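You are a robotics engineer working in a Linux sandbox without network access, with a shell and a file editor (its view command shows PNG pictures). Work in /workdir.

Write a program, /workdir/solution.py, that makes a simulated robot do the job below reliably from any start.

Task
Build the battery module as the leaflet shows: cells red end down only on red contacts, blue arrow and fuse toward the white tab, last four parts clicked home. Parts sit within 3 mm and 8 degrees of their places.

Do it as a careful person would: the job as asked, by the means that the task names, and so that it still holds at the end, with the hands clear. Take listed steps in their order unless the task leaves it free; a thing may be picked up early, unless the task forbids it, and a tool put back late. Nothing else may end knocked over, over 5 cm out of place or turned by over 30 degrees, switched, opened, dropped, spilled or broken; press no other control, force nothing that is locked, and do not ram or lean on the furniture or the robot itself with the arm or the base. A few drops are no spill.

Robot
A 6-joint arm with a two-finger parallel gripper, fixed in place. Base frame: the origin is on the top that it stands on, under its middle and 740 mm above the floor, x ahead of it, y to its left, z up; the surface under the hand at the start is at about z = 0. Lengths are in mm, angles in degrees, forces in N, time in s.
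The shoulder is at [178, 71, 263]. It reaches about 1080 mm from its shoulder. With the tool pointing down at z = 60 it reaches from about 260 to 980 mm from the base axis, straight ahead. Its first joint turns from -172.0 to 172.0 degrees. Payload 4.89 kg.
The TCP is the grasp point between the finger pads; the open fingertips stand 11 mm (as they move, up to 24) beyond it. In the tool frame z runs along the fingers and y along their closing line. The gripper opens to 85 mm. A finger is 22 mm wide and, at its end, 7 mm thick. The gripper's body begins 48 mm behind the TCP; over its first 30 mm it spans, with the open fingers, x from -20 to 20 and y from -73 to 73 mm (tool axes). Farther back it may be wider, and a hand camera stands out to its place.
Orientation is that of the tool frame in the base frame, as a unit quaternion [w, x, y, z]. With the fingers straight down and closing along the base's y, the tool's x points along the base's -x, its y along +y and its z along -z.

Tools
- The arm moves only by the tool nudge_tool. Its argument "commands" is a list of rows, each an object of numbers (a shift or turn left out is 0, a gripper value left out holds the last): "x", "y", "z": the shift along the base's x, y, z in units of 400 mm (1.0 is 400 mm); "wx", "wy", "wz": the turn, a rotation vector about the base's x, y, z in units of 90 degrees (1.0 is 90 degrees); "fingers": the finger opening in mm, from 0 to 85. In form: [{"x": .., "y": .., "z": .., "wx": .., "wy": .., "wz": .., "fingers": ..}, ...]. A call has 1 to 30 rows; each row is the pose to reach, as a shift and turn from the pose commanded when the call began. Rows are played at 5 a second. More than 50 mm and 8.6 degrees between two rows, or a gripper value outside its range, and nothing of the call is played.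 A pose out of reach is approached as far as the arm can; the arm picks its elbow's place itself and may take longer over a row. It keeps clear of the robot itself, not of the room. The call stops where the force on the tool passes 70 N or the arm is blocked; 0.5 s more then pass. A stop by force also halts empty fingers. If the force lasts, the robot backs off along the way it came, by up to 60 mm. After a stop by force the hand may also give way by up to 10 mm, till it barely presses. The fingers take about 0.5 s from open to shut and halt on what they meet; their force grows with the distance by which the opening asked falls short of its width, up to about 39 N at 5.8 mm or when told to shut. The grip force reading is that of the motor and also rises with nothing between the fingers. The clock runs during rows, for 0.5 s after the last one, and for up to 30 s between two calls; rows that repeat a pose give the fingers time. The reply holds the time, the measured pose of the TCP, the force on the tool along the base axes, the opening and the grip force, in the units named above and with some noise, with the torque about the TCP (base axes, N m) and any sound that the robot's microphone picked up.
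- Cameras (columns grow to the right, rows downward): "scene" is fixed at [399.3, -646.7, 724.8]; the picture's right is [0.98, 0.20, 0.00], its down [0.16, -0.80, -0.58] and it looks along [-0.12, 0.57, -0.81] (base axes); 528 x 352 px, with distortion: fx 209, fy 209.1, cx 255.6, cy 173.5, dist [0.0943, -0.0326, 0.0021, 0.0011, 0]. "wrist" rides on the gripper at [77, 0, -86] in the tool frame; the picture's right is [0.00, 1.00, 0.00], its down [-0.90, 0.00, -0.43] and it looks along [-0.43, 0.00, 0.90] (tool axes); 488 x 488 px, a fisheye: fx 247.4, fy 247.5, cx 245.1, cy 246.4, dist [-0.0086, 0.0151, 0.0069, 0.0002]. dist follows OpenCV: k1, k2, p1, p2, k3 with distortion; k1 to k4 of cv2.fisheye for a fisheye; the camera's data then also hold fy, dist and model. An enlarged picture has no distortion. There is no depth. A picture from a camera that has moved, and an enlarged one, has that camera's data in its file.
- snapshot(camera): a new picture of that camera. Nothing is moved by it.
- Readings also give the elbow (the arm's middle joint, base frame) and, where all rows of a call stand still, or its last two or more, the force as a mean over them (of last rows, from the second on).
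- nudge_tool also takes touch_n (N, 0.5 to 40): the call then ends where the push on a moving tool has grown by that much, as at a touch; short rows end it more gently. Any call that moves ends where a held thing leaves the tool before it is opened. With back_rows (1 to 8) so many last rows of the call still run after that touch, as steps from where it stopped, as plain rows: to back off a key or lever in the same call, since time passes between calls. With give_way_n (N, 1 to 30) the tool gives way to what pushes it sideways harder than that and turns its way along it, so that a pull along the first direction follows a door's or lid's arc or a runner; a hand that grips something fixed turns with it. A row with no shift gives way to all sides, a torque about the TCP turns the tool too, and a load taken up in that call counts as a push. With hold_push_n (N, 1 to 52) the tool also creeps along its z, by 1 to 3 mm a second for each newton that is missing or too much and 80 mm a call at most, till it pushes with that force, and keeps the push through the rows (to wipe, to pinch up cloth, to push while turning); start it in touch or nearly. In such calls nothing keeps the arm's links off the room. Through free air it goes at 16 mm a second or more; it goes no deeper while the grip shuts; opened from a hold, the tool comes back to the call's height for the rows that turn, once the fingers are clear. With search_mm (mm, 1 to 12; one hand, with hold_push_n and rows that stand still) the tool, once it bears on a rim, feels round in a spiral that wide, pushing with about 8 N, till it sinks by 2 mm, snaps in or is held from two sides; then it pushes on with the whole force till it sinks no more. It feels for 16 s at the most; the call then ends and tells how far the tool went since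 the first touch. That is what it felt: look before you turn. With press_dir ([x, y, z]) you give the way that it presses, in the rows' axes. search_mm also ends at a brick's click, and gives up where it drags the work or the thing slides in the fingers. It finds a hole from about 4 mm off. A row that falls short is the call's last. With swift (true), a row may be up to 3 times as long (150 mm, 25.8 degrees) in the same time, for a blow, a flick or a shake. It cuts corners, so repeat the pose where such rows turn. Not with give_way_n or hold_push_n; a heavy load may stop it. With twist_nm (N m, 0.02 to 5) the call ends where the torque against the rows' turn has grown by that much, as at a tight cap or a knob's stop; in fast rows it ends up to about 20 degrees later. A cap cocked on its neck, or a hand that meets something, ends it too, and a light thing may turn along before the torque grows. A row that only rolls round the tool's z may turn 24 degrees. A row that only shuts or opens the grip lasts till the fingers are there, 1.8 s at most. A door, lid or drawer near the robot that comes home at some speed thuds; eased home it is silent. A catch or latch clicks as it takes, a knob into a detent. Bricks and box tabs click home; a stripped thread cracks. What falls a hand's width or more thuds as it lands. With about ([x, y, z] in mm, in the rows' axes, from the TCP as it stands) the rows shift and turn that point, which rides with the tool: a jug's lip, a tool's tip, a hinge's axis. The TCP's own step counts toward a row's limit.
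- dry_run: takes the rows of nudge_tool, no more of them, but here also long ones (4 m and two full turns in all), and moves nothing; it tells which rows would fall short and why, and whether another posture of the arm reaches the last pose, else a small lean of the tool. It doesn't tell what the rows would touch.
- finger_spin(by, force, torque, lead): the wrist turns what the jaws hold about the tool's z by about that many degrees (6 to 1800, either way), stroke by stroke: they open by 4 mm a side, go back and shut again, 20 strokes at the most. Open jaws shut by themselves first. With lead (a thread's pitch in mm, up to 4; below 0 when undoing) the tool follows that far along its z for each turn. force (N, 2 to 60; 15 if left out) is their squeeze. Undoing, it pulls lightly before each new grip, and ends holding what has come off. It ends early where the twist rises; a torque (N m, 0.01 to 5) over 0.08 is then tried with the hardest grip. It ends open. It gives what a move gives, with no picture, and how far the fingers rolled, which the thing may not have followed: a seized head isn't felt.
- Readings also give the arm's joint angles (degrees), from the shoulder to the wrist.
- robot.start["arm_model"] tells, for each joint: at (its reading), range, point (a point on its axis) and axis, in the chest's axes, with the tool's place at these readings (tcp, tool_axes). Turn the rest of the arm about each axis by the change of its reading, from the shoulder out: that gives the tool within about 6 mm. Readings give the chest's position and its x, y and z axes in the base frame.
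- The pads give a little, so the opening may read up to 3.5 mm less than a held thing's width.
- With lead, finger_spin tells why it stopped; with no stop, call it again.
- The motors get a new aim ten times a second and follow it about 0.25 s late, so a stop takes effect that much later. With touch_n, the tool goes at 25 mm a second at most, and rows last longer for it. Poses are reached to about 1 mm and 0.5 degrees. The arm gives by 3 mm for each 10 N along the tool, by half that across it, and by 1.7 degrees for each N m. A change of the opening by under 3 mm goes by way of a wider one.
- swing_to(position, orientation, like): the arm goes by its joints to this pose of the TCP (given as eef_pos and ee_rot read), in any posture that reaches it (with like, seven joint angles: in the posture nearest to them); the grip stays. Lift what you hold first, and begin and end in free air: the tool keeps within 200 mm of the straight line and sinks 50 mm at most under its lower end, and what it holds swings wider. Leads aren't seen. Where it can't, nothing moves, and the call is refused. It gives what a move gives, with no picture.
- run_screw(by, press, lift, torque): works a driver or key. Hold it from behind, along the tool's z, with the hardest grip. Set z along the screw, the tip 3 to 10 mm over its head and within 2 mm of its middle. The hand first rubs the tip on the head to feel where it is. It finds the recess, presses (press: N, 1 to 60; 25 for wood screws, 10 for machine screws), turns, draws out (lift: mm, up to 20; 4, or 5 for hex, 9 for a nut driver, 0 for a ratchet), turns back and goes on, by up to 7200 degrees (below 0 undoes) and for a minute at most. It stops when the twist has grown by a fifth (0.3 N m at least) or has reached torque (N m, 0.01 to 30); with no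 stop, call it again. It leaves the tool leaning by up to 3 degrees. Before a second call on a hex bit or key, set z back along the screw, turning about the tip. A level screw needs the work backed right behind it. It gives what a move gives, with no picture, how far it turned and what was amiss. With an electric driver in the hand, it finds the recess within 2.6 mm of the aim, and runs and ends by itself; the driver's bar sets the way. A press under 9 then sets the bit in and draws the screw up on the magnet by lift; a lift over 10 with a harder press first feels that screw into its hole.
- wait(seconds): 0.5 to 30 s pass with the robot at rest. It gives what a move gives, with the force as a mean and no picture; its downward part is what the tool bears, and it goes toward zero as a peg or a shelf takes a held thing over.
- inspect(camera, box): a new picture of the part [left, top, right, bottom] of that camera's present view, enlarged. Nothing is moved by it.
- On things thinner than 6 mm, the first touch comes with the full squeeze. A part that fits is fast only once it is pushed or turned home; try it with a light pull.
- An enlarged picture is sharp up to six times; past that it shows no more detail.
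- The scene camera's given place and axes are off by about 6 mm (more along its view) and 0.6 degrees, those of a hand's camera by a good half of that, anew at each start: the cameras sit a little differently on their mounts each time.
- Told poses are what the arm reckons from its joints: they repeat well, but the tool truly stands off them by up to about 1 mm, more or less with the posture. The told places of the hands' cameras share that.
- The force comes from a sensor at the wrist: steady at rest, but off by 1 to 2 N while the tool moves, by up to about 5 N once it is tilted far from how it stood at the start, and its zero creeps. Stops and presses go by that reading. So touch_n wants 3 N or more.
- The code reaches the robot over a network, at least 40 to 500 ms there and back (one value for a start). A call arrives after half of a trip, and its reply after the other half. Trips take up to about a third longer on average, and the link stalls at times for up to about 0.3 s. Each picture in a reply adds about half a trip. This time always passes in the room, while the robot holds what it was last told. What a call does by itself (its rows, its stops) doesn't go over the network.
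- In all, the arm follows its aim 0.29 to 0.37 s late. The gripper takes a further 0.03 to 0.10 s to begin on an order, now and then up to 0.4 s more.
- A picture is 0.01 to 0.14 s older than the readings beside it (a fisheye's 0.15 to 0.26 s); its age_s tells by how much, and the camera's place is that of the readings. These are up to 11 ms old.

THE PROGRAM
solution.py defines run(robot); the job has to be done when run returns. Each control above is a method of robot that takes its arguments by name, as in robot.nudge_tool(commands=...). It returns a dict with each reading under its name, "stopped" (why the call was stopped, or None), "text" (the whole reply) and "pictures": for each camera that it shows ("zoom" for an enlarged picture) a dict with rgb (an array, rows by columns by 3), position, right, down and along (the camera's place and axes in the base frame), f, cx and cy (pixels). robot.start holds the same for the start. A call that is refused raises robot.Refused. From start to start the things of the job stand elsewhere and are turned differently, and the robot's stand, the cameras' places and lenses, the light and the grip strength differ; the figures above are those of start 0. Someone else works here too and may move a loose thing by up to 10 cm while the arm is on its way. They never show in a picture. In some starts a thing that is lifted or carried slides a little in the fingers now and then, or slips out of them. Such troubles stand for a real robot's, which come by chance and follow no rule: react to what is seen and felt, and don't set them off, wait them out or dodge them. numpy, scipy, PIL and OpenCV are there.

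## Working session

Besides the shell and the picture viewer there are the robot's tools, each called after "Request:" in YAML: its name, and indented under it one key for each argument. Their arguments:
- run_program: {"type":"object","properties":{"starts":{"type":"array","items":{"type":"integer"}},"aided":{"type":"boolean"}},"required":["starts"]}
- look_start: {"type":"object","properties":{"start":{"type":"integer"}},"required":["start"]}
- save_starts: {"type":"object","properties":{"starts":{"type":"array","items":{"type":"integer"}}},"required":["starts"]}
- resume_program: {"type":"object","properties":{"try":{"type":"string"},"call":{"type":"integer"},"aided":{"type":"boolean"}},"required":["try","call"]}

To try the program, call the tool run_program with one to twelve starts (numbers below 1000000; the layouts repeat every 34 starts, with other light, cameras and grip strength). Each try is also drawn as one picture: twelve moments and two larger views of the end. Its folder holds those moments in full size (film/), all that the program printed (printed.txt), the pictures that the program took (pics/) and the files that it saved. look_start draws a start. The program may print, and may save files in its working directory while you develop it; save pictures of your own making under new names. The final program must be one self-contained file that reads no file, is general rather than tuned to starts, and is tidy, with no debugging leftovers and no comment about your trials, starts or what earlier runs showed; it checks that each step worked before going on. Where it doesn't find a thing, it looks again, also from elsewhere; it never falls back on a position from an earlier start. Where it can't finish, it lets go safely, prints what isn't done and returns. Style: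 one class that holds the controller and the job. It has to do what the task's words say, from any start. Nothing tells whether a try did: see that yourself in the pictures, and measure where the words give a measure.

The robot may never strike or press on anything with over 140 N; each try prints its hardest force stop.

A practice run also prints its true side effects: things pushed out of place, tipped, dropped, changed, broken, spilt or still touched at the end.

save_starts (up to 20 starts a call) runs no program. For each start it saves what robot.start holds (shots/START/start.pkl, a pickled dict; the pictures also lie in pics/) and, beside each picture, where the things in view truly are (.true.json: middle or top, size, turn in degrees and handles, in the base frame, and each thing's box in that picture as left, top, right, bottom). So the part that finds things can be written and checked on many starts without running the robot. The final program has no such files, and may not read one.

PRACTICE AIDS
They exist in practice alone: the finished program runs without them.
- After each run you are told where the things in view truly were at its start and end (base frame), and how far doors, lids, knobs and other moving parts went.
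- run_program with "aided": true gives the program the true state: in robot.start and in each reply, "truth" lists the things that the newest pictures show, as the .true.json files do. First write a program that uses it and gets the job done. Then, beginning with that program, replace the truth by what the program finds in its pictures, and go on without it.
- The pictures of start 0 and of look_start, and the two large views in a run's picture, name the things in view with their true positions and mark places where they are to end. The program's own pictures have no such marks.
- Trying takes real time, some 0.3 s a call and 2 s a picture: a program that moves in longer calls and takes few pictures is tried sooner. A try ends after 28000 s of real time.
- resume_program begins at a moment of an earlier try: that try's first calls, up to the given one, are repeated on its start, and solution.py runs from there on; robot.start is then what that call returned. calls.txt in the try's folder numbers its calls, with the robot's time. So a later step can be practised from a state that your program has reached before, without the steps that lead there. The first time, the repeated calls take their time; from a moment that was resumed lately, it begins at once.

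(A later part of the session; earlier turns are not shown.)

View /workdir/dev/m.png

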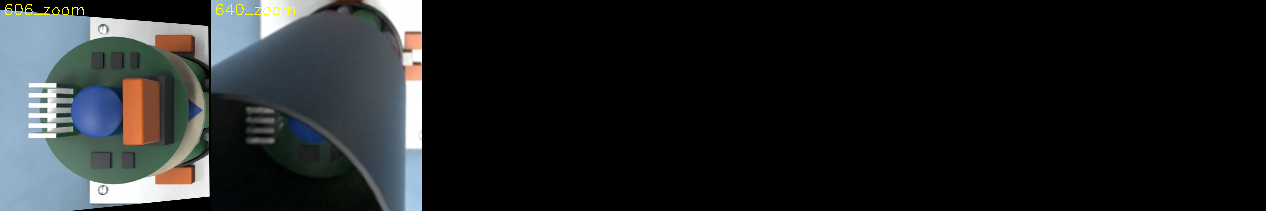

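Request:
run_program:
  starts: [424,425,426,427,428,429,430,431,432,433]

```text
start 424: the program ran to its end; ended at 1052 s after 677 calls; force stops 0; side effects: none; picture: runs/040_start424/film.png
truly, at the start (base frame, mm): green battery cell middle [184.0, -360.0, 33.0], turned -28.0 degrees; green battery cell middle [364.0, -284.0, 39.0], turned -33.0 degrees; green battery cell middle [416.0, -280.0, 39.0], turned -10.0 degrees; green battery cell middle [632.0, -153.0, 33.0], turned -87.0 degrees; green battery cell middle [342.0, -342.0, 39.0], turned 36.0 degrees; green battery cell middle [429.0, -509.0, 33.0], turned -164.0 degrees; green battery cell middle [407.0, -412.0, 33.0], turned -114.0 degrees; bus plate middle [762.0, -385.0, 27.0], turned 42.0 degrees; spacer sleeve middle [871.0, -119.0, 13.0], turned -89.0 degrees; guard board middle [973.0, -286.0, 10.0], turned -93.0 degrees; retainer cap middle [859.0, -381.0, 9.0], turned 51.0 degrees; orange fuse middle [835.0, -255.0, 7.0], turned -156.0 degrees; module case middle [425.0, -149.0, 68.0], turned 85.0 degrees; module lid middle [769.0, -141.0, 7.0], turned -179.0 degrees; cell rack middle [392.0, -310.0, 9.0], turned 4.0 degrees; contact base middle [600.0, -294.0, 22.0], turned 0.0 degrees
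truly, at the end (base frame, mm): module case middle [600.0, -290.0, 92.0], turned 82.0 degrees; module lid middle [600.0, -290.0, 162.0], turned 179.0 degrees; contact base middle [600.0, -294.0, 22.0], turned 0.0 degrees; board rest middle [750.0, -240.0, 5.0], turned 0.0 degrees; cell rack middle [392.0, -310.0, 9.0], turned 4.0 degrees; fuse block middle [872.0, -254.0, 9.0], turned -13.0 degrees; module leaflet middle [725.0, 40.0, 133.0], turned 6.0 degrees
Trouble: the cell has left the fingers.
Trouble: the cell has left the fingers.
Trouble: the lid is not where it was seen.
Trouble: the lid is not where it was seen.
Trouble: the lid is not where it was seen.
Trouble: the lid has left the fingers.
The module is built.

start 425: the program ran to its end; ended at 1161 s after 898 calls; force stops 0; side effects: none; picture: runs/040_start425/film.png
truly, at the start (base frame, mm): green battery cell middle [969.0, -346.0, 33.0], turned 103.0 degrees; green battery cell middle [843.0, -228.0, 39.0], turned 147.0 degrees; green battery cell middle [791.0, -232.0, 39.0], turned 170.0 degrees; green battery cell middle [555.0, -394.0, 33.0], turned -143.0 degrees; green battery cell middle [866.0, -171.0, 39.0], turned -144.0 degrees; green battery cell middle [814.0, -174.0, 39.0], turned -121.0 degrees; green battery cell middle [740.0, -75.0, 33.0], turned 82.0 degrees; bus plate middle [578.0, -92.0, 27.0], turned -29.0 degrees; spacer sleeve middle [589.0, -457.0, 13.0], turned -90.0 degrees; guard board middle [354.0, -55.0, 10.0], turned 110.0 degrees; retainer cap middle [479.0, -125.0, 9.0], turned 165.0 degrees; orange fuse middle [368.0, -145.0, 5.0], turned -123.0 degrees; module case middle [757.0, -382.0, 68.0], turned 155.0 degrees;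 module lid middle [182.0, -315.0, 7.0], turned 129.0 degrees
truly, at the end (base frame, mm): module case middle [551.0, -261.0, 92.0], turned 157.0 degrees; module lid middle [551.0, -261.0, 161.0], turned -180.0 degrees; contact base middle [550.0, -257.0, 22.0], turned 180.0 degrees; board rest middle [400.0, -310.0, 5.0], turned 180.0 degrees; fuse block middle [295.0, -245.0, 9.0], turned 180.0 degrees; cell rack middle [816.0, -202.0, 9.0], turned -176.0 degrees; module leaflet middle [559.0, -614.0, 133.0], turned 176.0 degrees
Trouble: a part has not clicked home.
Trouble: a part has not clicked home.
Trouble: a part has not clicked home.
Trouble: a part has not clicked home.
Trouble: a part has not clicked home.
Trouble: a part has not clicked home.
Trouble: a part has not clicked home.
Trouble: a part has not clicked home.
Trouble: a part has not clicked home.
Trouble: a part has not clicked home.
Trouble: a part has not clicked home.
Trouble: a part has not clicked home.
Given up, as too many tries have failed.  Not done: the last click.

start 426: the program ran to its end; ended at 845 s after 518 calls; force stops 0; side effects: none; picture: runs/040_start426/film.png
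truly, at the start (base frame, mm): green battery cell middle [852.0, -413.0, 33.0], turned -130.0 degrees; green battery cell middle [733.0, -300.0, 39.0], turned 145.0 degrees; green battery cell middle [681.0, -302.0, 39.0], turned 168.0 degrees; green battery cell middle [410.0, -470.0, 33.0], turned 166.0 degrees; green battery cell middle [719.0, -120.0, 33.0], turned 124.0 degrees; green battery cell middle [695.0, -178.0, 13.0], turned 178.0 degrees; green battery cell middle [605.0, -144.0, 33.0], turned 1.0 degrees; bus plate middle [283.0, -233.0, 27.0], turned -169.0 degrees; spacer sleeve middle [53.0, -294.0, 13.0], turned -69.0 degrees; guard board middle [450.0, -117.0, 10.0], turned -3.0 degrees; retainer cap middle [75.0, -456.0, 9.0], turned 148.0 degrees; orange fuse middle [347.0, -414.0, 5.0], turned 180.0 degrees; module case middle [691.0, -413.0, 68.0], turned 170.0 degrees; module lid middle [155.0, -484.0, 7.0], turned -3.0 degrees; contact base middle [450.0, -306.0, 22.0], turned 180.0 degrees; cell rack middle [706.0, -273.0, 9.0], turned -178.0 degrees
truly, at the end (base frame, mm): module case middle [450.0, -310.0, 92.0], turned 156.0 degrees; module lid middle [450.0, -309.0, 162.0], turned 1.0 degrees; contact base middle [450.0, -306.0, 22.0], turned 180.0 degrees; board rest middle [300.0, -360.0, 5.0], turned 180.0 degrees; fuse block middle [195.0, -295.0, 9.0], turned 180.0 degrees; module leaflet middle [450.0, -649.0, 133.0], turned -170.0 degrees; cell rack middle [706.0, -273.0, 9.0], turned -178.0 degrees
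The module is built.

start 427: the program ran to its end; ended at 891 s after 557 calls; force stops 0; side effects: none; picture: runs/040_start427/film.png
truly, at the start (base frame, mm): green battery cell middle [924.0, -397.0, 33.0], turned -172.0 degrees; green battery cell middle [789.0, -222.0, 39.0], turned 122.0 degrees; green battery cell middle [539.0, -450.0, 33.0], turned -15.0 degrees; green battery cell middle [513.0, -417.0, 13.0], turned 176.0 degrees; green battery cell middle [833.0, -179.0, 39.0], turned -169.0 degrees; green battery cell middle [784.0, -161.0, 39.0], turned -146.0 degrees; green battery cell middle [622.0, -142.0, 33.0], turned -67.0 degrees; bus plate middle [517.0, -136.0, 27.0], turned -11.0 degrees; spacer sleeve middle [420.0, -176.0, 13.0], turned -166.0 degrees; guard board middle [362.0, -426.0, 15.0], turned 106.0 degrees; retainer cap middle [520.0, -501.0, 9.0], turned -55.0 degrees; orange fuse middle [295.0, -168.0, 5.0], turned -75.0 degrees; module case middle [663.0, -456.0, 68.0], turned -104.0 degrees; module lid middle [150.0, -375.0, 7.0], turned -78.0 degrees; fuse block middle [295.0, -295.0, 9.0], turned 180.0 degrees; board rest middle [408.0, -380.0, 5.0], turned 172.0 degrees
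truly, at the end (base frame, mm): module case middle [550.0, -310.0, 92.0], turned -110.0 degrees; module lid middle [550.0, -310.0, 162.0], turned 1.0 degrees; contact base middle [550.0, -306.0, 22.0], turned -180.0 degrees; board rest middle [408.0, -380.0, 5.0], turned 172.0 degrees; fuse block middle [295.0, -295.0, 9.0], turned 180.0 degrees; module leaflet middle [623.0, -638.0, 133.0], turned -178.0 degrees; cell rack middle [774.0, -187.0, 9.0], turned 159.0 degrees
Trouble: the cell has left the fingers.
Trouble: the cell has left the fingers.
The module is built.

start 428: the program ran to its end; ended at 725 s after 514 calls; force stops 0; side effects: none; picture: runs/040_start428/film.png
truly, at the start (base frame, mm): green battery cell middle [885.0, -166.0, 33.0], turned -122.0 degrees; green battery cell middle [729.0, -201.0, 39.0], turned 155.0 degrees; green battery cell middle [678.0, -212.0, 39.0], turned 178.0 degrees; green battery cell middle [566.0, -358.0, 13.0], turned 90.0 degrees; green battery cell middle [742.0, -140.0, 39.0], turned -136.0 degrees; green battery cell middle [691.0, -152.0, 39.0], turned -113.0 degrees; green battery cell middle [604.0, -110.0, 13.0], turned 11.0 degrees; bus plate middle [354.0, -69.0, 27.0], turned 121.0 degrees; spacer sleeve middle [452.0, -93.0, 13.0], turned 57.0 degrees; guard board middle [349.0, -456.0, 10.0], turned -7.0 degrees; retainer cap middle [136.0, -257.0, 9.0], turned 94.0 degrees; orange fuse middle [554.0, -295.0, 5.0], turned -110.0 degrees; module case middle [536.0, -455.0, 68.0], turned -78.0 degrees; module lid middle [198.0, -542.0, 7.0], turned -94.0 degrees; contact base middle [450.0, -306.0, 22.0], turned 180.0 degrees; module leaflet middle [500.0, -641.0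, 133.0], turned -175.0 degrees
truly, at the end (base frame, mm): module case middle [450.0, -310.0, 92.0], turned -48.0 degrees; module lid middle [449.0, -311.0, 162.0], turned 0.0 degrees; contact base middle [450.0, -307.0, 22.0], turned 180.0 degrees; board rest middle [300.0, -360.0, 5.0], turned 180.0 degrees; fuse block middle [195.0, -295.0, 9.0], turned 180.0 degrees; module leaflet middle [500.0, -641.0, 133.0], turned -175.0 degrees; cell rack middle [697.0, -179.0, 9.0], turned -168.0 degrees
The module is built.

start 429: the program ran to its end; ended at 867 s after 537 calls; force stops 0; side effects: none; picture: runs/040_start429/film.png
truly, at the start (base frame, mm): green battery cell middle [900.0, -195.0, 33.0], turned -72.0 degrees; green battery cell middle [721.0, -191.0, 39.0], turned 163.0 degrees; green battery cell middle [672.0, -208.0, 39.0], turned -174.0 degrees; green battery cell middle [498.0, -482.0, 33.0], turned -153.0 degrees; green battery cell middle [726.0, -129.0, 39.0], turned -128.0 degrees; green battery cell middle [652.0, -88.0, 13.0], turned -153.0 degrees; green battery cell middle [593.0, -165.0, 39.0], turned -105.0 degrees; bus plate middle [443.0, -135.0, 27.0], turned 139.0 degrees; spacer sleeve middle [82.0, -397.0, 13.0], turned 177.0 degrees; guard board middle [406.0, -454.0, 10.0], turned -169.0 degrees; retainer cap middle [375.0, -230.0, 9.0], turned 114.0 degrees; orange fuse middle [225.0, -278.0, 7.0], turned 3.0 degrees; module case middle [750.0, -468.0, 68.0], turned -80.0 degrees; module lid middle [224.0, -528.0, 7.0], turned -146.0 degrees; board rest middle [350.0, -360.0, 5.0], turned 180.0 degrees; fuse block middle [264.0, -271.0, 9.0], turned -160.0 degrees
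truly, at the end (base frame, mm): module case middle [500.0, -310.0, 92.0], turned -83.0 degrees; module lid middle [500.0, -310.0, 161.0], turned 180.0 degrees; contact base middle [500.0, -307.0, 22.0], turned -180.0 degrees; board rest middle [350.0, -360.0, 5.0], turned 180.0 degrees; cell rack middle [687.0, -173.0, 9.0], turned -160.0 degrees; fuse block middle [264.0, -271.0, 9.0], turned -160.0 degrees; module leaflet middle [531.0, -652.0, 133.0], turned -174.0 degrees
The module is built.

start 430: the program ran to its end; ended at 928 s after 654 calls; force stops 0; side effects: none; picture: runs/040_start430/film.png
truly, at the start (base frame, mm): green battery cell middle [514.0, 23.0, 33.0], turned 159.0 degrees; green battery cell middle [404.0, -15.0, 13.0], turned -44.0 degrees; green battery cell middle [393.0, -99.0, 39.0], turned -62.0 degrees; green battery cell middle [439.0, -275.0, 33.0], turned -63.0 degrees; green battery cell middle [322.0, -233.0, 33.0], turned -169.0 degrees; green battery cell middle [334.0, -117.0, 39.0], turned 7.0 degrees; green battery cell middle [403.0, -342.0, 33.0], turned -63.0 degrees; bus plate middle [556.0, -458.0, 27.0], turned 114.0 degrees; spacer sleeve middle [637.0, -560.0, 13.0], turned -158.0 degrees; guard board middle [713.0, -417.0, 15.0], turned -122.0 degrees; retainer cap middle [767.0, -194.0, 9.0], turned 2.0 degrees; orange fuse middle [812.0, -407.0, 5.0], turned -155.0 degrees; module case middle [666.0, -116.0, 68.0], turned 116.0 degrees; module lid middle [974.0, -423.0, 7.0], turned 61.0 degrees; contact base middle [570.0, -278.0, 22.0], turned -45.0 degrees; board rest middle [714.0, -346.0, 5.0], turned -45.0 degrees
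truly, at the end (base frame, mm): module case middle [573.0, -275.0, 92.0], turned 96.0 degrees; module lid middle [573.0, -275.0, 161.0], turned 135.0 degrees; contact base middle [570.0, -278.0, 22.0], turned -45.0 degrees; board rest middle [714.0, -346.0, 5.0], turned -45.0 degrees; cell rack middle [355.0, -98.0, 9.0], turned -48.0 degrees; module leaflet middle [856.0, -56.0, 133.0], turned -42.0 degrees; fuse block middle [825.0, -440.0, 9.0], turned -67.0 degrees
Trouble: the cell has left the fingers.
Trouble: the cell has left the fingers.
Trouble: the cell has left the fingers.
Trouble: the fingers met something on the way to the lid.
Trouble: the fingers met something on the way to the lid.
The module is built.

start 431: the program ran to its end; ended at 1008 s after 664 calls; force stops 0; side effects: none; picture: runs/040_start431/film.png
truly, at the start (base frame, mm): green battery cell middle [936.0, -215.0, 33.0], turned -133.0 degrees; green battery cell middle [802.0, -226.0, 13.0], turned 23.0 degrees; green battery cell middle [754.0, -300.0, 33.0], turned -137.0 degrees; green battery cell middle [550.0, -399.0, 33.0], turned 44.0 degrees; green battery cell middle [779.0, -102.0, 39.0], turned -127.0 degrees; green battery cell middle [730.0, -120.0, 39.0], turned -104.0 degrees; green battery cell middle [682.0, -138.0, 39.0], turned -81.0 degrees; bus plate middle [469.0, -148.0, 27.0], turned 173.0 degrees; spacer sleeve middle [393.0, -381.0, 13.0], turned -2.0 degrees; guard board middle [672.0, -396.0, 10.0], turned -8.0 degrees; retainer cap middle [250.0, -414.0, 9.0], turned 23.0 degrees; orange fuse middle [164.0, -229.0, 5.0], turned 133.0 degrees; module case middle [912.0, -378.0, 68.0], turned 124.0 degrees; module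 lid middle [278.0, -335.0, 7.0], turned 179.0 degrees; cell rack middle [740.0, -146.0, 9.0], turned -159.0 degrees; contact base middle [550.0, -256.0, 22.0], turned 180.0 degrees
truly, at the end (base frame, mm): module case middle [551.0, -260.0, 92.0], turned 105.0 degrees; module lid middle [551.0, -260.0, 161.0], turned -174.0 degrees; contact base middle [550.0, -257.0, 22.0], turned -179.0 degrees; board rest middle [400.0, -310.0, 5.0], turned 180.0 degrees; cell rack middle [740.0, -146.0, 9.0], turned -159.0 degrees; module leaflet middle [489.0, -567.0, 133.0], turned -178.0 degrees; fuse block middle [295.0, -245.0, 9.0], turned 180.0 degrees
Trouble: the cell has left the fingers.
Trouble: the cell has left the fingers.
Trouble: the cell has left the fingers.
Trouble: the cap has left the fingers.
Trouble: the cap does not sit in its place.
Trouble: the fuse has left the fingers.
Trouble: the lid has left the fingers.
The module is built.

start 432: the program ran to its end; ended at 779 s after 552 calls; force stops 0; side effects: none; picture: runs/040_start432/film.png
truly, at the start (base frame, mm): green battery cell middle [971.0, -388.0, 33.0], turned 112.0 degrees; green battery cell middle [816.0, -128.0, 39.0], turned 126.0 degrees; green battery cell middle [766.0, -113.0, 39.0], turned 149.0 degrees; green battery cell middle [445.0, -221.0, 33.0], turned -39.0 degrees; green battery cell middle [857.0, -82.0, 39.0], turned -165.0 degrees; green battery cell middle [807.0, -67.0, 39.0], turned -142.0 degrees; green battery cell middle [758.0, -52.0, 39.0], turned -119.0 degrees; bus plate middle [515.0, -103.0, 27.0], turned -48.0 degrees; spacer sleeve middle [262.0, -337.0, 13.0], turned 91.0 degrees; guard board middle [379.0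, -67.0, 10.0], turned 153.0 degrees; retainer cap middle [384.0, -165.0, 9.0], turned -135.0 degrees; orange fuse middle [189.0, -209.0, 5.0], turned -4.0 degrees; module case middle [790.0, -364.0, 68.0], turned 137.0 degrees; module lid middle [164.0, -324.0, 7.0], turned 139.0 degrees; module leaflet middle [478.0, -613.0, 133.0], turned -178.0 degrees; board rest middle [400.0, -310.0, 5.0], turned 180.0 degrees
truly, at the end (base frame, mm): module case middle [550.0, -260.0, 92.0], turned 136.0 degrees; module lid middle [550.0, -260.0, 161.0], turned 180.0 degrees; contact base middle [550.0, -257.0, 22.0], turned 180.0 degrees; board rest middle [400.0, -310.0, 5.0], turned 180.0 degrees; fuse block middle [295.0, -245.0, 9.0], turned 180.0 degrees; module leaflet middle [478.0, -613.0, 133.0], turned -178.0 degrees; cell rack middle [799.0, -94.0, 9.0], turned 163.0 degrees
Trouble: the cell has left the fingers.
The module is built.

start 433: the program ran to its end; ended at 756 s after 508 calls; force stops 0; side effects: none; picture: runs/040_start433/film.png
truly, at the start (base frame, mm): green battery cell middle [828.0, -131.0, 33.0], turned 152.0 degrees; green battery cell middle [805.0, -274.0, 39.0], turned 138.0 degrees; green battery cell middle [753.0, -269.0, 39.0], turned 161.0 degrees; green battery cell middle [706.0, -352.0, 33.0], turned 34.0 degrees; green battery cell middle [836.0, -220.0, 39.0], turned -153.0 degrees; green battery cell middle [784.0, -216.0, 39.0], turned -130.0 degrees; green battery cell middle [676.0, -104.0, 33.0], turned 72.0 degrees; bus plate middle [471.0, -101.0, 27.0], turned -153.0 degrees; spacer sleeve middle [419.0, -209.0, 13.0], turned -84.0 degrees; guard board middle [348.0, -103.0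, 10.0], turned 88.0 degrees; retainer cap middle [395.0, 56.0, 9.0], turned 120.0 degrees; orange fuse middle [295.0, -182.0, 5.0], turned 40.0 degrees; module case middle [512.0, -390.0, 68.0], turned -111.0 degrees; module lid middle [216.0, -349.0, 7.0], turned 144.0 degrees; contact base middle [550.0, -256.0, 22.0], turned 180.0 degrees; board rest middle [400.0, -310.0, 5.0], turned 180.0 degrees
truly, at the end (base frame, mm): module case middle [550.0, -260.0, 92.0], turned -92.0 degrees; module lid middle [550.0, -260.0, 161.0], turned 180.0 degrees; contact base middle [550.0, -256.0, 22.0], turned 180.0 degrees; board rest middle [400.0, -310.0, 5.0], turned 180.0 degrees; cell rack middle [781.0, -244.0, 9.0], turned 175.0 degrees; fuse block middle [295.0, -245.0, 9.0], turned 180.0 degrees; module leaflet middle [434.0, -565.0, 133.0], turned -179.0 degrees
Trouble: the cell has left the fingers.
The module is built.
```

```bash
cd /workdir && cmp solution.py /tmp/final_v1.py && echo same; ls runs/040_start425 | head; wc -l runs/040_start425/calls.txt; grep -n "has not clicked home" solution.py; grep -n "    def " solution.py | sed -n 1,200p
```

```text
same
calls.txt
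film
film.png
pics
printed.txt
solution.py
898 runs/040_start425/calls.txt
1759:            raise RuntimeError("a part has not clicked home")
411:        def misses(values):
438:    def arrange(numbers):
497:    def shown(pose):
541:    def arrange(numbers):
545:    def misses(numbers):
550:    def in_views(numbers):
977:    def __init__(self, robot):
1000:    def tool(self):
1007:    def force(self):
1011:    def gap(self):
1014:    def ask(self, control, **arguments):
1025:    def play(self, poses, **options):
1040:    def arrive(self, poses, **options):
1050:    def move(self, goal, step=45.0):
1060:    def feel(self, goal, push=5.0, step=4.0, slow=8.0):
1067:    def creep(self, floor, limit, unloaded):
1079:    def ease_off(self):
1082:    def set_fingers(self, opening):
1086:    def back_off(self, length=HOVER):
1089:    def withdraw(self):
1100:    def obstacles(self, but=None, wary=False):
1109:    def room(self, poses, opening, load=None, but=None, wary=False):
1127:    def free_room(self, poses, wary=False):
1136:    def with_room(self, poses, least=1.0):
1139:    def in_reach(self, poses):
1144:    def way_to(self, goal, wary):
1164:    def travel(self, *goals):
1173:    def effort(self, goals):
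1178:    def scatter(self, size, count):
1184:    def take_picture(self, picture):
1189:    def snapshot(self):
1195:    def close_up(self, shape, pose, margin=8.0):
1208:    def overview(self, place, facing):
1218:    def look_from_above(self, thing, anew=False):
1233:    def covered(self, thing, tool):
1238:    def screens_near(self, thing):
1243:    def find_base(self):
1255:    def set_up(self):
1281:    def take_stock(self, views):
1296:    def survey(self, views=()):
1318:    def check_table(self, but=None):
1332:    def locate(self, thing, views, span):
1362:    def examine(self, thing):
1386:    def read_label(self, case):
1401:    def confirm(self, thing, view, pose, support):
1409:    def look_in_hand(self):
1423:    def rank_grips(self, thing, goals):
1446:    def seats_for(self, kind, in_hand, grip, goals):
1458:    def squeeze(self, thing, grip):
1471:    def take(self, thing, goals):
1489:    def let_go(self, spare=8.0):
1496:    def set_down(self, pose):
1511:    def regrip(self, thing, before, grip):
1519:    def plan_turns(self, place, rest):
1546:    def open_places(self):
1559:    def plans_for(self, rest, goals):
1579:    def rearrange(self, rest=None, goals=()):
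1600:    def fetch(self, step, goals):
1602:        def trouble(thing):
1617:    def goals_for(self, step):
1623:    def way_in(self, step, tool, start):
1638:    def enter(self, step, tool, way, unloaded):
1650:    def insert(self, step, goals):
1686:    def centre_stack(self, step):
1697:    def measure_built(self, step, goal, under):
1720:    def inspect_built(self, step, goal):
1742:    def secure(self):
1761:    def build(self):
1774:    def attempt(self, action):
1783:    def recover(self):
1795:    def persist(self, action):
1803:    def park(self):
1811:    def lower_and_release(self):
1817:    def run(self):
```

View /workdir/runs/040_start425/film.png

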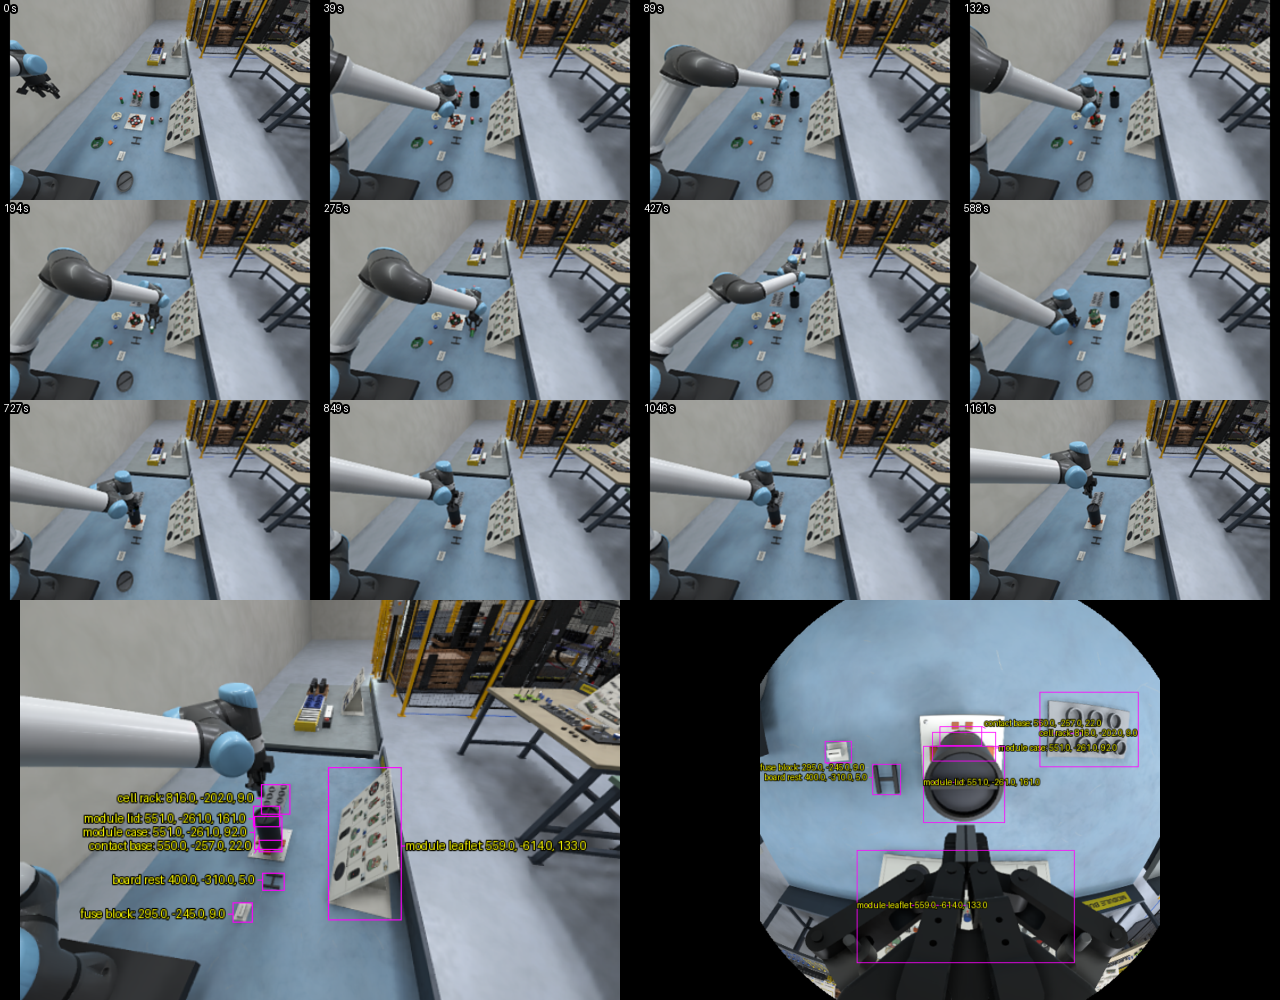

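```bash
cd /workdir && sed -n 1,135p solution.py
```

```text
"""Builds the battery module of the leaflet with one arm and its hand camera.

Lengths are in mm, angles in degrees.  A pose is a 4 x 4 matrix.  A part's own frame has its
origin under its middle, z up and x toward the white tab, as the part sits in the module.
"""
import itertools
from collections import Counter
from types import SimpleNamespace as Record

import cv2
import numpy as np
from scipy.optimize import least_squares
from scipy.spatial.transform import Rotation


# ---------------------------------------------------------------- poses

def shift(x=0.0, y=0.0, z=0.0):
    pose = np.eye(4)
    pose[:3, 3] = x, y, z
    return pose


def turn(x=0.0, y=0.0, z=0.0):
    """The pose of a rotation vector."""
    pose = np.eye(4)
    pose[:3, :3] = cv2.Rodrigues(np.radians([x, y, z]))[0]
    return pose


def rotation_vector(pose):
    return Rotation.from_matrix(pose[:3, :3]).as_rotvec(degrees=True)


def inverse(pose):
    back = np.eye(4)
    back[:3, :3] = pose[:3, :3].T
    back[:3, 3] = -pose[:3, :3].T @ pose[:3, 3]
    return back


def carry(pose, points):
    return np.asarray(points, float) @ pose[:3, :3].T + pose[:3, 3]


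def unit(vectors):
    return vectors / np.maximum(np.linalg.norm(vectors, axis=-1, keepdims=True), 1e-9)


def bearing(vector):
    return float(np.degrees(np.arctan2(vector[1], vector[0])))


def wrap(angle):
    return (angle + 180.0) % 360.0 - 180.0


def polar(radius, angle):
    return radius * np.array([np.cos(np.radians(angle)), np.sin(np.radians(angle))])


def standing(x, y, z=0.0, yaw=0.0):
    return shift(x, y, z) @ turn(z=yaw)


def hand(x, y, z, yaw, lean=0.0):
    """A tool pose whose camera faces along yaw; a lean above 0 lowers the camera's side."""
    return standing(x, y, z, yaw) @ turn(y=180.0 - lean)


def spot(pose):
    return pose[:3, 3].copy()


def apart(a, b):
    """The distance between two poses, seen from above."""
    return float(np.linalg.norm(a[:2, 3] - b[:2, 3]))


def tilt(pose):
    return float(np.degrees(np.arccos(np.clip(pose[2, 2], -1.0, 1.0))))


def upright(pose):
    """The pose with its z set plumb by the least turn."""
    axis = unit(np.cross(pose[:3, 2], [0.0, 0.0, 1.0]))
    level = turn(*(axis * tilt(pose))) @ pose
    level[:3, 3] = pose[:3, 3]
    return level


# ---------------------------------------------------------------- the parts, as convex solids and flat marks

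def circle(radius, z, at=(0, 0), corners=36):
    return np.array([[*(polar(radius, a) + at), z] for a in np.linspace(0, 360, corners, endpoint=False)])


def rectangle(x0, x1, y0, y1, z):
    return np.array([[x0, y0, z], [x1, y0, z], [x1, y1, z], [x0, y1, z]], float)


def prism(lower, top, drawn=True):
    upper = lower * [1, 1, 0] + [0, 0, top]
    sides = unit(np.roll(lower, -1, axis=0) - lower)[:, [1, 0, 2]] * [1, -1, 0]
    low, high = lower.min(axis=0), upper.max(axis=0)
    return Record(lower=lower, upper=upper, round=len(lower) > 4, drawn=drawn,
                  middle=(low + high) / 2, half=(high - low) / 2,
                  normals=np.vstack([sides, [0, 0, 1], [0, 0, -1]]),
                  offsets=np.append(np.sum(sides * lower, axis=1), [top, -lower[0, 2]]))


def disc(radius, z0, z1, at=(0, 0), drawn=True):
    return prism(circle(radius, z0, at, 36 if radius > 6 else 12), z1, drawn)


def block(x0, x1, y0, y1, z0, z1, drawn=True):
    return prism(rectangle(x0, x1, y0, y1, z0), z1, drawn)


def shape_of(solids, marks=(), spacing=2.0, paint=(), period=0):
    """paint holds (colour, points); the shape looks the same after a turn by period, 0 if it is round."""
    return Record(solids=solids, marks=marks, spacing=spacing, paint=paint, period=period,
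                  height=max(solid.upper[0, 2] for solid in solids))


def distance(solids, points):
    """From each point to the nearest of the solids; below 0 inside."""
    nearest = np.full(points.shape[:-1], np.inf)
    for solid in solids:
        off = np.abs(points - solid.middle)
        if solid.round:
            off = np.stack([np.hypot(off[..., 0], off[..., 1]), off[..., 2]], axis=-1) - solid.half[1:]
        else:
            off = off - solid.half
        nearest = np.minimum(nearest, np.linalg.norm(np.maximum(off, 0), axis=-1) + np.minimum(off.max(axis=-1), 0))
```

```bash
cd /workdir && sed -n 970,1100p solution.py; sed -n 1595,1831p solution.py
```

```text
CHART_SIZE = (420, 630)
HOVER, LIFT, LID_REST, TRIES = 45.0, 18.0, 3.5, 12


class ModuleBuilder:
    """The controller and the job.  A step that goes wrong raises RuntimeError and is tried anew."""

    def __init__(self, robot):
        self.robot = robot
        self.reading = robot.start
        self.aim = self.tool
        self.opening = OPEN
        self.lens = make_view(robot.start["pictures"]["wrist"])
        self.mount = inverse(self.tool) @ self.lens.pose
        self.mount_error = np.eye(4)
        self.steps = list(STEPS)
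        self.base = None
        self.chart = None
        self.fixed = []
        self.things = []
        self.built = []
        self.held = None
        self.left_at = None
        self.snaps = 0
        self.failures = 0
        self.chance = np.random.default_rng(0)

    # ------------------------------------------------------------ readings and plain moves

    @property
    def tool(self):
        w, x, y, z = self.reading["ee_rot"]
        pose = shift(*self.reading["eef_pos"])
        pose[:3, :3] = Rotation.from_quat([x, y, z, w]).as_matrix()
        return pose

    @property
    def force(self):
        return np.array(self.reading["wrist_force"])

    @property
    def gap(self):
        return self.reading["finger_gap"]

    def ask(self, control, **arguments):
        """Calls one of the robot's controls, and keeps count of the parts heard to snap in and to pop out."""
        try:
            reply = getattr(self.robot, control)(**arguments)
        except self.robot.Refused as refusal:
            raise RuntimeError(f"the robot refused: {refusal}") from refusal
        for line in reply["text"].splitlines():
            if line.startswith("heard:"):
                self.snaps += line.count("snap") - line.count("pop")
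        return reply

    def play(self, poses, **options):
        """Moves through poses that lie a row apart.  Returns whether the last one was reached."""
        for first in range(0, len(poses), 30):
            part = poses[first:first + 30]
            rows = [{**row, "fingers": float(self.opening)} for row in rows_between(self.aim, part)]
            self.reading = self.ask("nudge_tool", commands=rows, **options)
            cut = bool(self.reading["stopped"]) or "out of reach" in self.reading["text"]
            self.aim = self.tool if cut else part[-1]
            if self.held and self.gap < self.held.grip.at.width and not holds(self.held.grip, self.gap):
                kind, self.held = self.held.kind, None
                raise RuntimeError(f"the {kind} has left the fingers")
            if cut:
                return False
        return True

    def arrive(self, poses, **options):
        """Plays a way through free air.  It ends with a short row, which the arm meets most exactly, and a rest."""
        goal, before = poses[-1], ([self.aim] + poses)[-2]
        back = spot(before) - spot(goal)
        last = shift(*(3.0 * unit(back) if np.linalg.norm(back) > 3.0 else (0, 0, 3.0))) @ goal
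        if not self.play(poses[:-1] + [last, goal, goal], **options):
            raise RuntimeError(f"the arm did not get there ({self.reading['stopped'] or 'out of reach'})")
        if np.linalg.norm(self.force) < 6:
            self.aim = self.tool

    def move(self, goal, step=45.0):
        """Goes straight to a goal close by.  The way is not planned, so wide turns and swings are refused.

        A held part may slide and so reach further than is known: it is lowered with a stop at a touch.
        """
        if apart(goal, self.aim) > 70 or np.linalg.norm(rotation_vector(goal @ inverse(self.aim))) > 30:
            raise RuntimeError("the goal has changed too much for a direct move")
        lowering = self.held and goal[2, 3] < self.aim[2, 3] - 5
        self.arrive(straight(self.aim, goal, step), **({"touch_n": 8.0} if lowering else {}))

    def feel(self, goal, push=5.0, step=4.0, slow=8.0):
        """Moves toward the goal, the last stretch slowly.  Returns whether it touched something on the way."""
        ahead = spot(goal) - spot(self.aim)
        near = shift(*(-unit(ahead) * slow)) @ goal
        fast = straight(self.aim, near, step) if np.linalg.norm(ahead) > slow + 2 else []
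        return not self.play(fast + straight(([self.aim] + fast)[-1], goal, 1.6), touch_n=push)

    def creep(self, floor, limit, unloaded):
        """Goes down bit by bit, till the tool is at floor, a snap or pop is heard, or it pushes with limit.

        The arm strays sideways under load, which would lever snapped parts loose, so it yields to side forces.
        """
        snaps = self.snaps
        for _ in range(50):
            load = self.force - unloaded
            if self.tool[2, 3] <= floor or self.snaps != snaps or load[2] > limit:
                break
            self.play([shift(*(GIVE * load[:2] * (load[2] > 1.5)), -0.8) @ self.aim])

    def ease_off(self):
        self.play([self.tool] * 2)

    def set_fingers(self, opening):
        self.opening = min(opening, OPEN)
        self.play([self.aim] * 3)

    def back_off(self, length=HOVER):
        self.move(self.aim @ shift(z=-length), 15)

    def withdraw(self):
        """Goes into free air, straight up or, with an empty hand, back along the fingers if there is more room."""
        self.aim = self.tool
        ways = [[shift(*(way * length)) @ self.aim for length in range(10, 260, 10)]
                for way in ([np.array([0, 0, 1.0])] + ([] if self.held else [-self.aim[:3, 2]]))]
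        rooms = [np.minimum(self.free_room(way), 1.5) for way in ways]
        best = int(np.argmax([room[:10].sum() for room in rooms]))
        self.play(ways[best][:max(np.argmax(rooms[best]), 2) + 1], touch_n=12.0)

    # ------------------------------------------------------------ planning ways

    def obstacles(self, but=None, wary=False):
                            + [pivot @ inverse(station.grip.pivot) for pivot in straight(*raised)])
        self.set_fingers(self.opening + 8)
        self.back_off()
        return thing

    def fetch(self, step, goals):
        """Takes a part for the step, so that it can be brought to one of the goals."""
        def trouble(thing):
            turns = ({DOWN: 0, SIDE: 1, UP: 2} if step.rest == DOWN else {UP: 0, SIDE: 3, DOWN: 4})[rest_of(thing.pose)]
            return 1000 * turns + apart(thing.pose, self.base) + self.scatter(150, 1)[0] - 9000 * bool(thing.floor)

        if not any(thing.kind == step.kind for thing in self.things):
            raise RuntimeError(f"no {step.kind} is to be seen")
        thing = min((thing for thing in self.things if thing.kind == step.kind), key=trouble)
        for _ in range(4):
            if self.take(thing, goals):
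                return
            thing = self.rearrange(step.rest if step.kind in ("cell", "sleeve", "cap") else None, goals)
        raise RuntimeError(f"the {step.kind} could not be gripped as it is needed")

    # ------------------------------------------------------------ building

    def goals_for(self, step):
        """The poses that the step's part may end in: all turns of it that look the same."""
        under = self.base if step.on == "base" else next(thing.pose for thing in self.built if thing.kind == step.on)
        return [under @ standing(*step.at, yaw) @ resting(step.kind, step.rest)
                for yaw in range(0, 360, SHAPES[step.kind].period or 15)]

    def way_in(self, step, tool, start):
        """The tool's poses from start above the part's place to where the hand has done its part.

        The case passes between the loose stack's middle and the base's, and draws the stack along further down.
        """
        if step.kind == "case":
            lean = spot(next(thing.pose for thing in self.built if thing.kind == "board")) - spot(self.base)
            heights = [start] + [height for height in (48, 20) if height < start - 3] + [step.slack]
            return [shift(*(lean[:2] * np.interp(height, [20, 48], [0, 0.65])), height) @ tool for height in heights]
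        stop = step.slack if step.click else -3.0
        if step.kind == "cell" and step.clear:
            tips = carry(tool, [[side * 11, 0, tip_length(self.gap)] for side in (1, -1)])[:, 2].min()
            stop = CONTACT_Z + SHAPES["cell"].height + 1.5 - tips
        return [shift(z=start) @ tool, shift(z=stop) @ tool]

    def enter(self, step, tool, way, unloaded):
        """Feels the held part along its way in.  Returns whether it got past all that it can catch on."""
        if step.kind == "fuse":
            self.creep(way[-1][2, 3], 4.0, unloaded)
        elif step.kind == "case":
            for pose in way:
                if self.feel(pose, 3.5, 2.4):
                    break
        else:
            self.feel(way[-1], 6.0, slow=step.slack + 4)
        return self.tool[2, 3] < (way[-1][2, 3] + 1.3 if step.click else max(way[-1][2, 3], tool[2, 3]) + step.slack)

    def insert(self, step, goals):
        """Brings the held part over its place and feels it in.  Where it catches: looks again, then tries to the sides.

        The lid is only set on, to be pressed later: a lid that snaps while it is gripped can lever the case off.
        """
        held, snaps = self.held, self.snaps
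        seats = self.seats_for(step.kind, held.in_hand, held.grip, goals)
        self.left_at = goals[0]
        self.left_at = seats[self.travel(*(shift(z=step.entry + 12) @ seat @ inverse(held.in_hand) for seat in seats))]
        start, lowest, asides = step.entry, np.inf, [None]
        while asides:
            aside = asides.pop(0)
            if aside is None:
                self.look_in_hand()
            sideways = self.base @ shift(*(() if aside is None else aside)) @ inverse(self.base)
            tool = sideways @ self.left_at @ inverse(held.in_hand)
            entry, *way = self.way_in(step, tool, start)
            self.move(entry, 15)
            unloaded = self.force
            entered = self.enter(step, tool, way, unloaded)
            if entered and step.click and self.snaps == snaps:
                self.creep(tool[2, 3] - 6, LID_REST if step.kind == "lid" else step.click, unloaded)
            if entered or self.snaps > snaps:
                self.ease_off()
                if step.on == "board" and self.snaps > snaps:
                    self.centre_stack(step)
                return
            if self.snaps < snaps:
                raise RuntimeError("a part has popped out")
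            caught = self.tool[2, 3] - tool[2, 3]
            if caught < lowest - 8:
                lowest, asides = caught, [None] + SIDE_STEPS
            start = caught + 8
            self.play(straight(self.aim, shift(z=tool[2, 3] + start + 3 - self.aim[2, 3]) @ self.aim, 8))
        raise RuntimeError(f"the {step.kind} does not go in")

    def centre_stack(self, step):
        """Draws the loose stack back to the base's middle, by the held part that has just snapped onto it."""
        astray = spot(self.tool @ self.held.in_hand)[:2] - carry(self.base, step.at)[:2]
        if np.linalg.norm(astray) > 0.7:
            self.play(straight(self.aim, shift(*-astray) @ self.aim, 0.5) + [shift(*-astray) @ self.aim], touch_n=4.0)
            self.ease_off()
            moved = shift(*(spot(self.tool @ self.held.in_hand) - spot(self.left_at))[:2])
            self.left_at = moved @ self.left_at
            for thing in self.built[len(POCKETS):]:
                thing.pose = moved @ thing.pose

    def measure_built(self, step, goal, under):
        """Looks at the step's part in the module, from a second side if need be.

        Returns the pictures, the part's pose (None if it is not made out) and whether it sits in its place.
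        """
        shape, views, thing = SHAPES[step.kind], [], thing_at(step.kind, goal)
        top, screens = carry(goal, [0, 0, shape.height * (step.rest == UP)]), self.screens_near(thing)
        self.opening = OPEN
        self.built.append(thing)
        try:
            for yaws in ((0, 30, -30), (120, -120, 90, -90)):
                self.travel(*(hand(*top[:2], top[2] + 90, leaning(self.aim)[1] + yaw) for yaw in yaws))
                views.append(self.close_up(SHAPES[under.kind], under.pose) if under else self.close_up(shape, goal))
                pose, support = fit_near(views, shape, goal, screens)
                off, askew = spot(pose) - spot(goal), np.linalg.norm(rotation_vector(pose @ inverse(goal)))
                colourless = step.click and painted(views[-1], shape, pose, screens) < 0.2
                seen = support > (0.8 if colourless else 0.56)
                if seen and np.linalg.norm(off[:2]) < (4.5 if under else 3.5) and abs(off[2]) < 3.5 and askew < 7:
                    return views, pose, True
            return views, pose if seen else None, False
        finally:
            self.built.pop()

    def inspect_built(self, step, goal):
        """Makes sure that the step's part sits in its place, and measures it and the part that it has moved along.

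        A round part is kept with its x toward the tab, so that the lid's rib comes to lie across as on the leaflet.
        """
        under = next((other for other in self.built if other.kind == step.on and step.on != "case"), None)
        views, pose, seated = self.measure_built(step, goal, under)
        self.left_at = None
        if not seated:
            if pose is not None:
                self.things.append(thing_at(step.kind, pose, floor=footing(step.kind, pose)[2, 3]))
            raise RuntimeError(f"the {step.kind} does not sit in its place")
        square = upright(pose) if step.kind in ("bus plate", "board") else self.goals_for(step)[0]
        self.built.append(thing_at(step.kind, shift(*(spot(pose) - spot(square))) @ square))
        if under:
            shape = SHAPES[under.kind]
            screens = [(other.pose, other.solids) for other in self.built if other.pose[2, 3] > under.pose[2, 3]]
            start = scan(views, shape, [under.pose], 3.75, 0.75, screens)
            pose, support = fit(views, shape, start, [1.5, 1.5, 0.3, 0, 0, 2], None, FINE, screens)
            if support > 0.55:
                under.pose = pose

    def secure(self):
        """Presses with the fingertips on the parts that should have snapped in, as long as a snap is lacking.

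        The case, once it is on, comes first; the lid, once it is on, hides all the others.
        """
        due = [(step, thing) for step, thing in zip(STEPS, self.built) if step.click]
        for step, thing in due[3:] or due[2:] + due[:2]:
            if self.snaps < len(due):
                point, self.opening = spot(thing.pose) + self.base[:3, :3] @ PRESS_POINTS[thing.kind], 0.0
                top = max(other.pose[2, 3] + SHAPES[other.kind].height for _, other in due) + 10
                goals = [hand(*point[:2], top + tip_length(0), bearing(self.base[:3, 0]) + yaw) for yaw in (0, 180)]
                self.travel(*(goals[k] for k in np.argsort(self.effort(goals))))
                self.move(shift(z=point[2] + 5 - top) @ self.aim, 8)
                self.creep(self.aim[2, 3] - 12, step.click + self.failures, self.force)
                self.ease_off()
                self.back_off(top + 20 - point[2])
        if self.snaps < len(due):
            raise RuntimeError("a part has not clicked home")

    def build(self):
        """Does the next step, or as much of it as is left after a mishap."""
        step = self.steps[0]
        if self.left_at is None:
            self.secure()
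            goals = self.goals_for(step)
            self.fetch(step, goals)
            self.insert(step, goals)
            self.let_go(6.0)
            self.back_off(30)
        self.inspect_built(step, self.left_at)
        self.steps.pop(0)

    def attempt(self, action):
        """Returns whether the action worked."""
        try:
            action()
        except RuntimeError as trouble:
            print(f"Trouble: {trouble}.")
            return False
        return True

    def recover(self):
        """Goes into free air, frees the hand, and looks the table over anew."""
        if self.left_at is not None and (self.held or apart(self.tool, self.base) > 120):
            self.left_at = None
        self.withdraw()
        if self.held and not self.attempt(self.rearrange):
            self.withdraw()
        if self.chart and self.steps:
            self.survey()
        if self.held:
            self.rearrange()

    def persist(self, action):
        """Tries an action till it works, with a recovery after each failure."""
        for failures in range(TRIES):
            self.failures = failures
            if (not failures or self.attempt(self.recover)) and self.attempt(action):
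                return
        raise RuntimeError("too many tries have failed")

    def park(self):
        """Sets down what is still in the hand, and lifts the open hand clear."""
        self.attempt(self.withdraw)
        if self.held:
            self.attempt(self.rearrange)
        self.attempt(self.lower_and_release)
        self.attempt(self.withdraw)

    def lower_and_release(self):
        """Lowers a part that is still held till it touches what is under it, and lets go."""
        if self.held:
            self.feel(shift(z=-self.aim[2, 3]) @ self.aim)
            self.let_go()

    def run(self):
        try:
            self.persist(self.set_up)
            while self.steps:
                self.persist(self.build)
            self.persist(self.secure)
            print("The module is built.")
        except RuntimeError as trouble:
            undone = [step.kind for step in self.steps] or ["the last click"]
            print(f"Given up, as {trouble}.  Not done: {', '.join(undone)}.")
        self.park()


def run(robot):
    ModuleBuilder(robot).run()
```

```bash
cd /workdir && sed -n 440,560p runs/040_start425/calls.txt | cut -c1-220; cat dev/resume.py | head -60; cat dev/build.sh
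```

```text
440 658.6 s dry_run
441 663.4 s nudge_tool
442 663.5 s inspect
443 665.7 s nudge_tool
444 666.6 s nudge_tool
445 667.6 s nudge_tool
446 668.6 s nudge_tool
447 669.5 s nudge_tool
448 670.5 s nudge_tool
449 671.5 s nudge_tool
450 672.4 s nudge_tool
451 673.4 s nudge_tool
452 674.4 s nudge_tool
453 675.3 s nudge_tool
454 676.3 s nudge_tool
455 677.2 s nudge_tool
456 678.2 s nudge_tool
457 679.2 s nudge_tool
458 680.1 s nudge_tool
459 681.1 s nudge_tool
460 682.1 s nudge_tool
461 683.0 s nudge_tool
462 684.2 s nudge_tool
463 686.0 s nudge_tool
464 687.5 s nudge_tool
465 687.7 s dry_run
466 690.4 s nudge_tool
467 690.5 s inspect
468 691.3 s dry_run
469 693.7 s nudge_tool
470 693.8 s snapshot
471 694.0 s inspect
472 694.9 s dry_run
473 696.5 s nudge_tool
474 696.6 s inspect
475 698.0 s nudge_tool
476 701.2 s nudge_tool
477 702.8 s nudge_tool
478 704.5 s nudge_tool
479 704.7 s dry_run
480 707.7 s nudge_tool
481 707.8 s inspect
482 710.0 s nudge_tool
483 716.8 s nudge_tool
484 719.0 s nudge_tool
485 722.6 s nudge_tool
486 725.1 s nudge_tool
487 726.1 s nudge_tool
488 727.0 s nudge_tool
489 728.0 s nudge_tool
490 729.0 s nudge_tool
491 729.9 s nudge_tool
492 730.9 s nudge_tool
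493 731.9 s nudge_tool
494 732.8 s nudge_tool
495 734.0 s nudge_tool
496 735.3 s nudge_tool
497 737.1 s nudge_tool
498 737.2 s dry_run
499 738.8 s nudge_tool
500 738.9 s inspect
501 739.5 s dry_run
502 742.8 s nudge_tool
503 743.0 s snapshot
504 743.1 s inspect
505 743.7 s dry_run
506 747.1 s nudge_tool
507 747.2 s inspect
508 748.8 s nudge_tool
509 752.0 s nudge_tool
510 753.5 s nudge_tool
511 755.3 s nudge_tool
512 755.6 s dry_run
513 759.7 s nudge_tool
514 759.8 s inspect
515 761.9 s nudge_tool
516 764.0 s nudge_tool
517 765.0 s nudge_tool
518 766.0 s nudge_tool
519 766.9 s nudge_tool
520 767.9 s nudge_tool
521 768.9 s nudge_tool
522 769.8 s nudge_tool
523 770.8 s nudge_tool
524 771.9 s nudge_tool
525 773.5 s nudge_tool
526 775.3 s nudge_tool
527 775.4 s dry_run
528 776.8 s nudge_tool
529 776.9 s inspect
530 777.3 s dry_run
531 780.9 s nudge_tool
532 782.2 s nudge_tool
533 783.2 s nudge_tool
534 784.2 s nudge_tool
535 785.1 s nudge_tool
536 786.1 s nudge_tool
537 787.1 s nudge_tool
538 788.0 s nudge_tool
539 789.0 s nudge_tool
540 790.0 s nudge_tool
541 790.9 s nudge_tool
542 791.9 s nudge_tool
543 792.9 s nudge_tool
544 793.8 s nudge_tool
545 794.8 s nudge_tool
546 795.8 s nudge_tool
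547 796.9 s nudge_tool
548 798.5 s nudge_tool
549 800.5 s nudge_tool
550 800.6 s dry_run
551 802.1 s nudge_tool
552 803.5 s nudge_tool
553 804.5 s nudge_tool
554 805.4 s nudge_tool
555 806.4 s nudge_tool
556 807.4 s nudge_tool
557 808.3 s nudge_tool
558 809.3 s nudge_tool
559 810.3 s nudge_tool
560 811.2 s nudge_tool

def restored(robot, folder, step):
    robot.start = {**robot.start, 'pictures': robot.snapshot(camera='wrist')['pictures']}
    self = ModuleBuilder(robot)
    aim = self.aim
    vars(self).update(pickle.load(open(f'/workdir/runs/{folder}/state{step:02d}.pkl', 'rb')))
    self.aim, self.steps = aim, list(STEPS[step:])
    self.set_up = self.survey
    return self
#!/bin/bash
cd /workdir
P="dev/p1_geo.py dev/p2_shapes.py dev/p3_fit.py dev/p4_survey.py dev/p5_arm.py dev/p6_motion.py dev/p7_job.py"
if [ "$1" = final ]; then cat $P | grep -v '#DBG$' > solution.py; else cat $P dev/hooks.py $1 > solution.py; fi
python3 -m py_compile solution.py && wc -l solution.py
```

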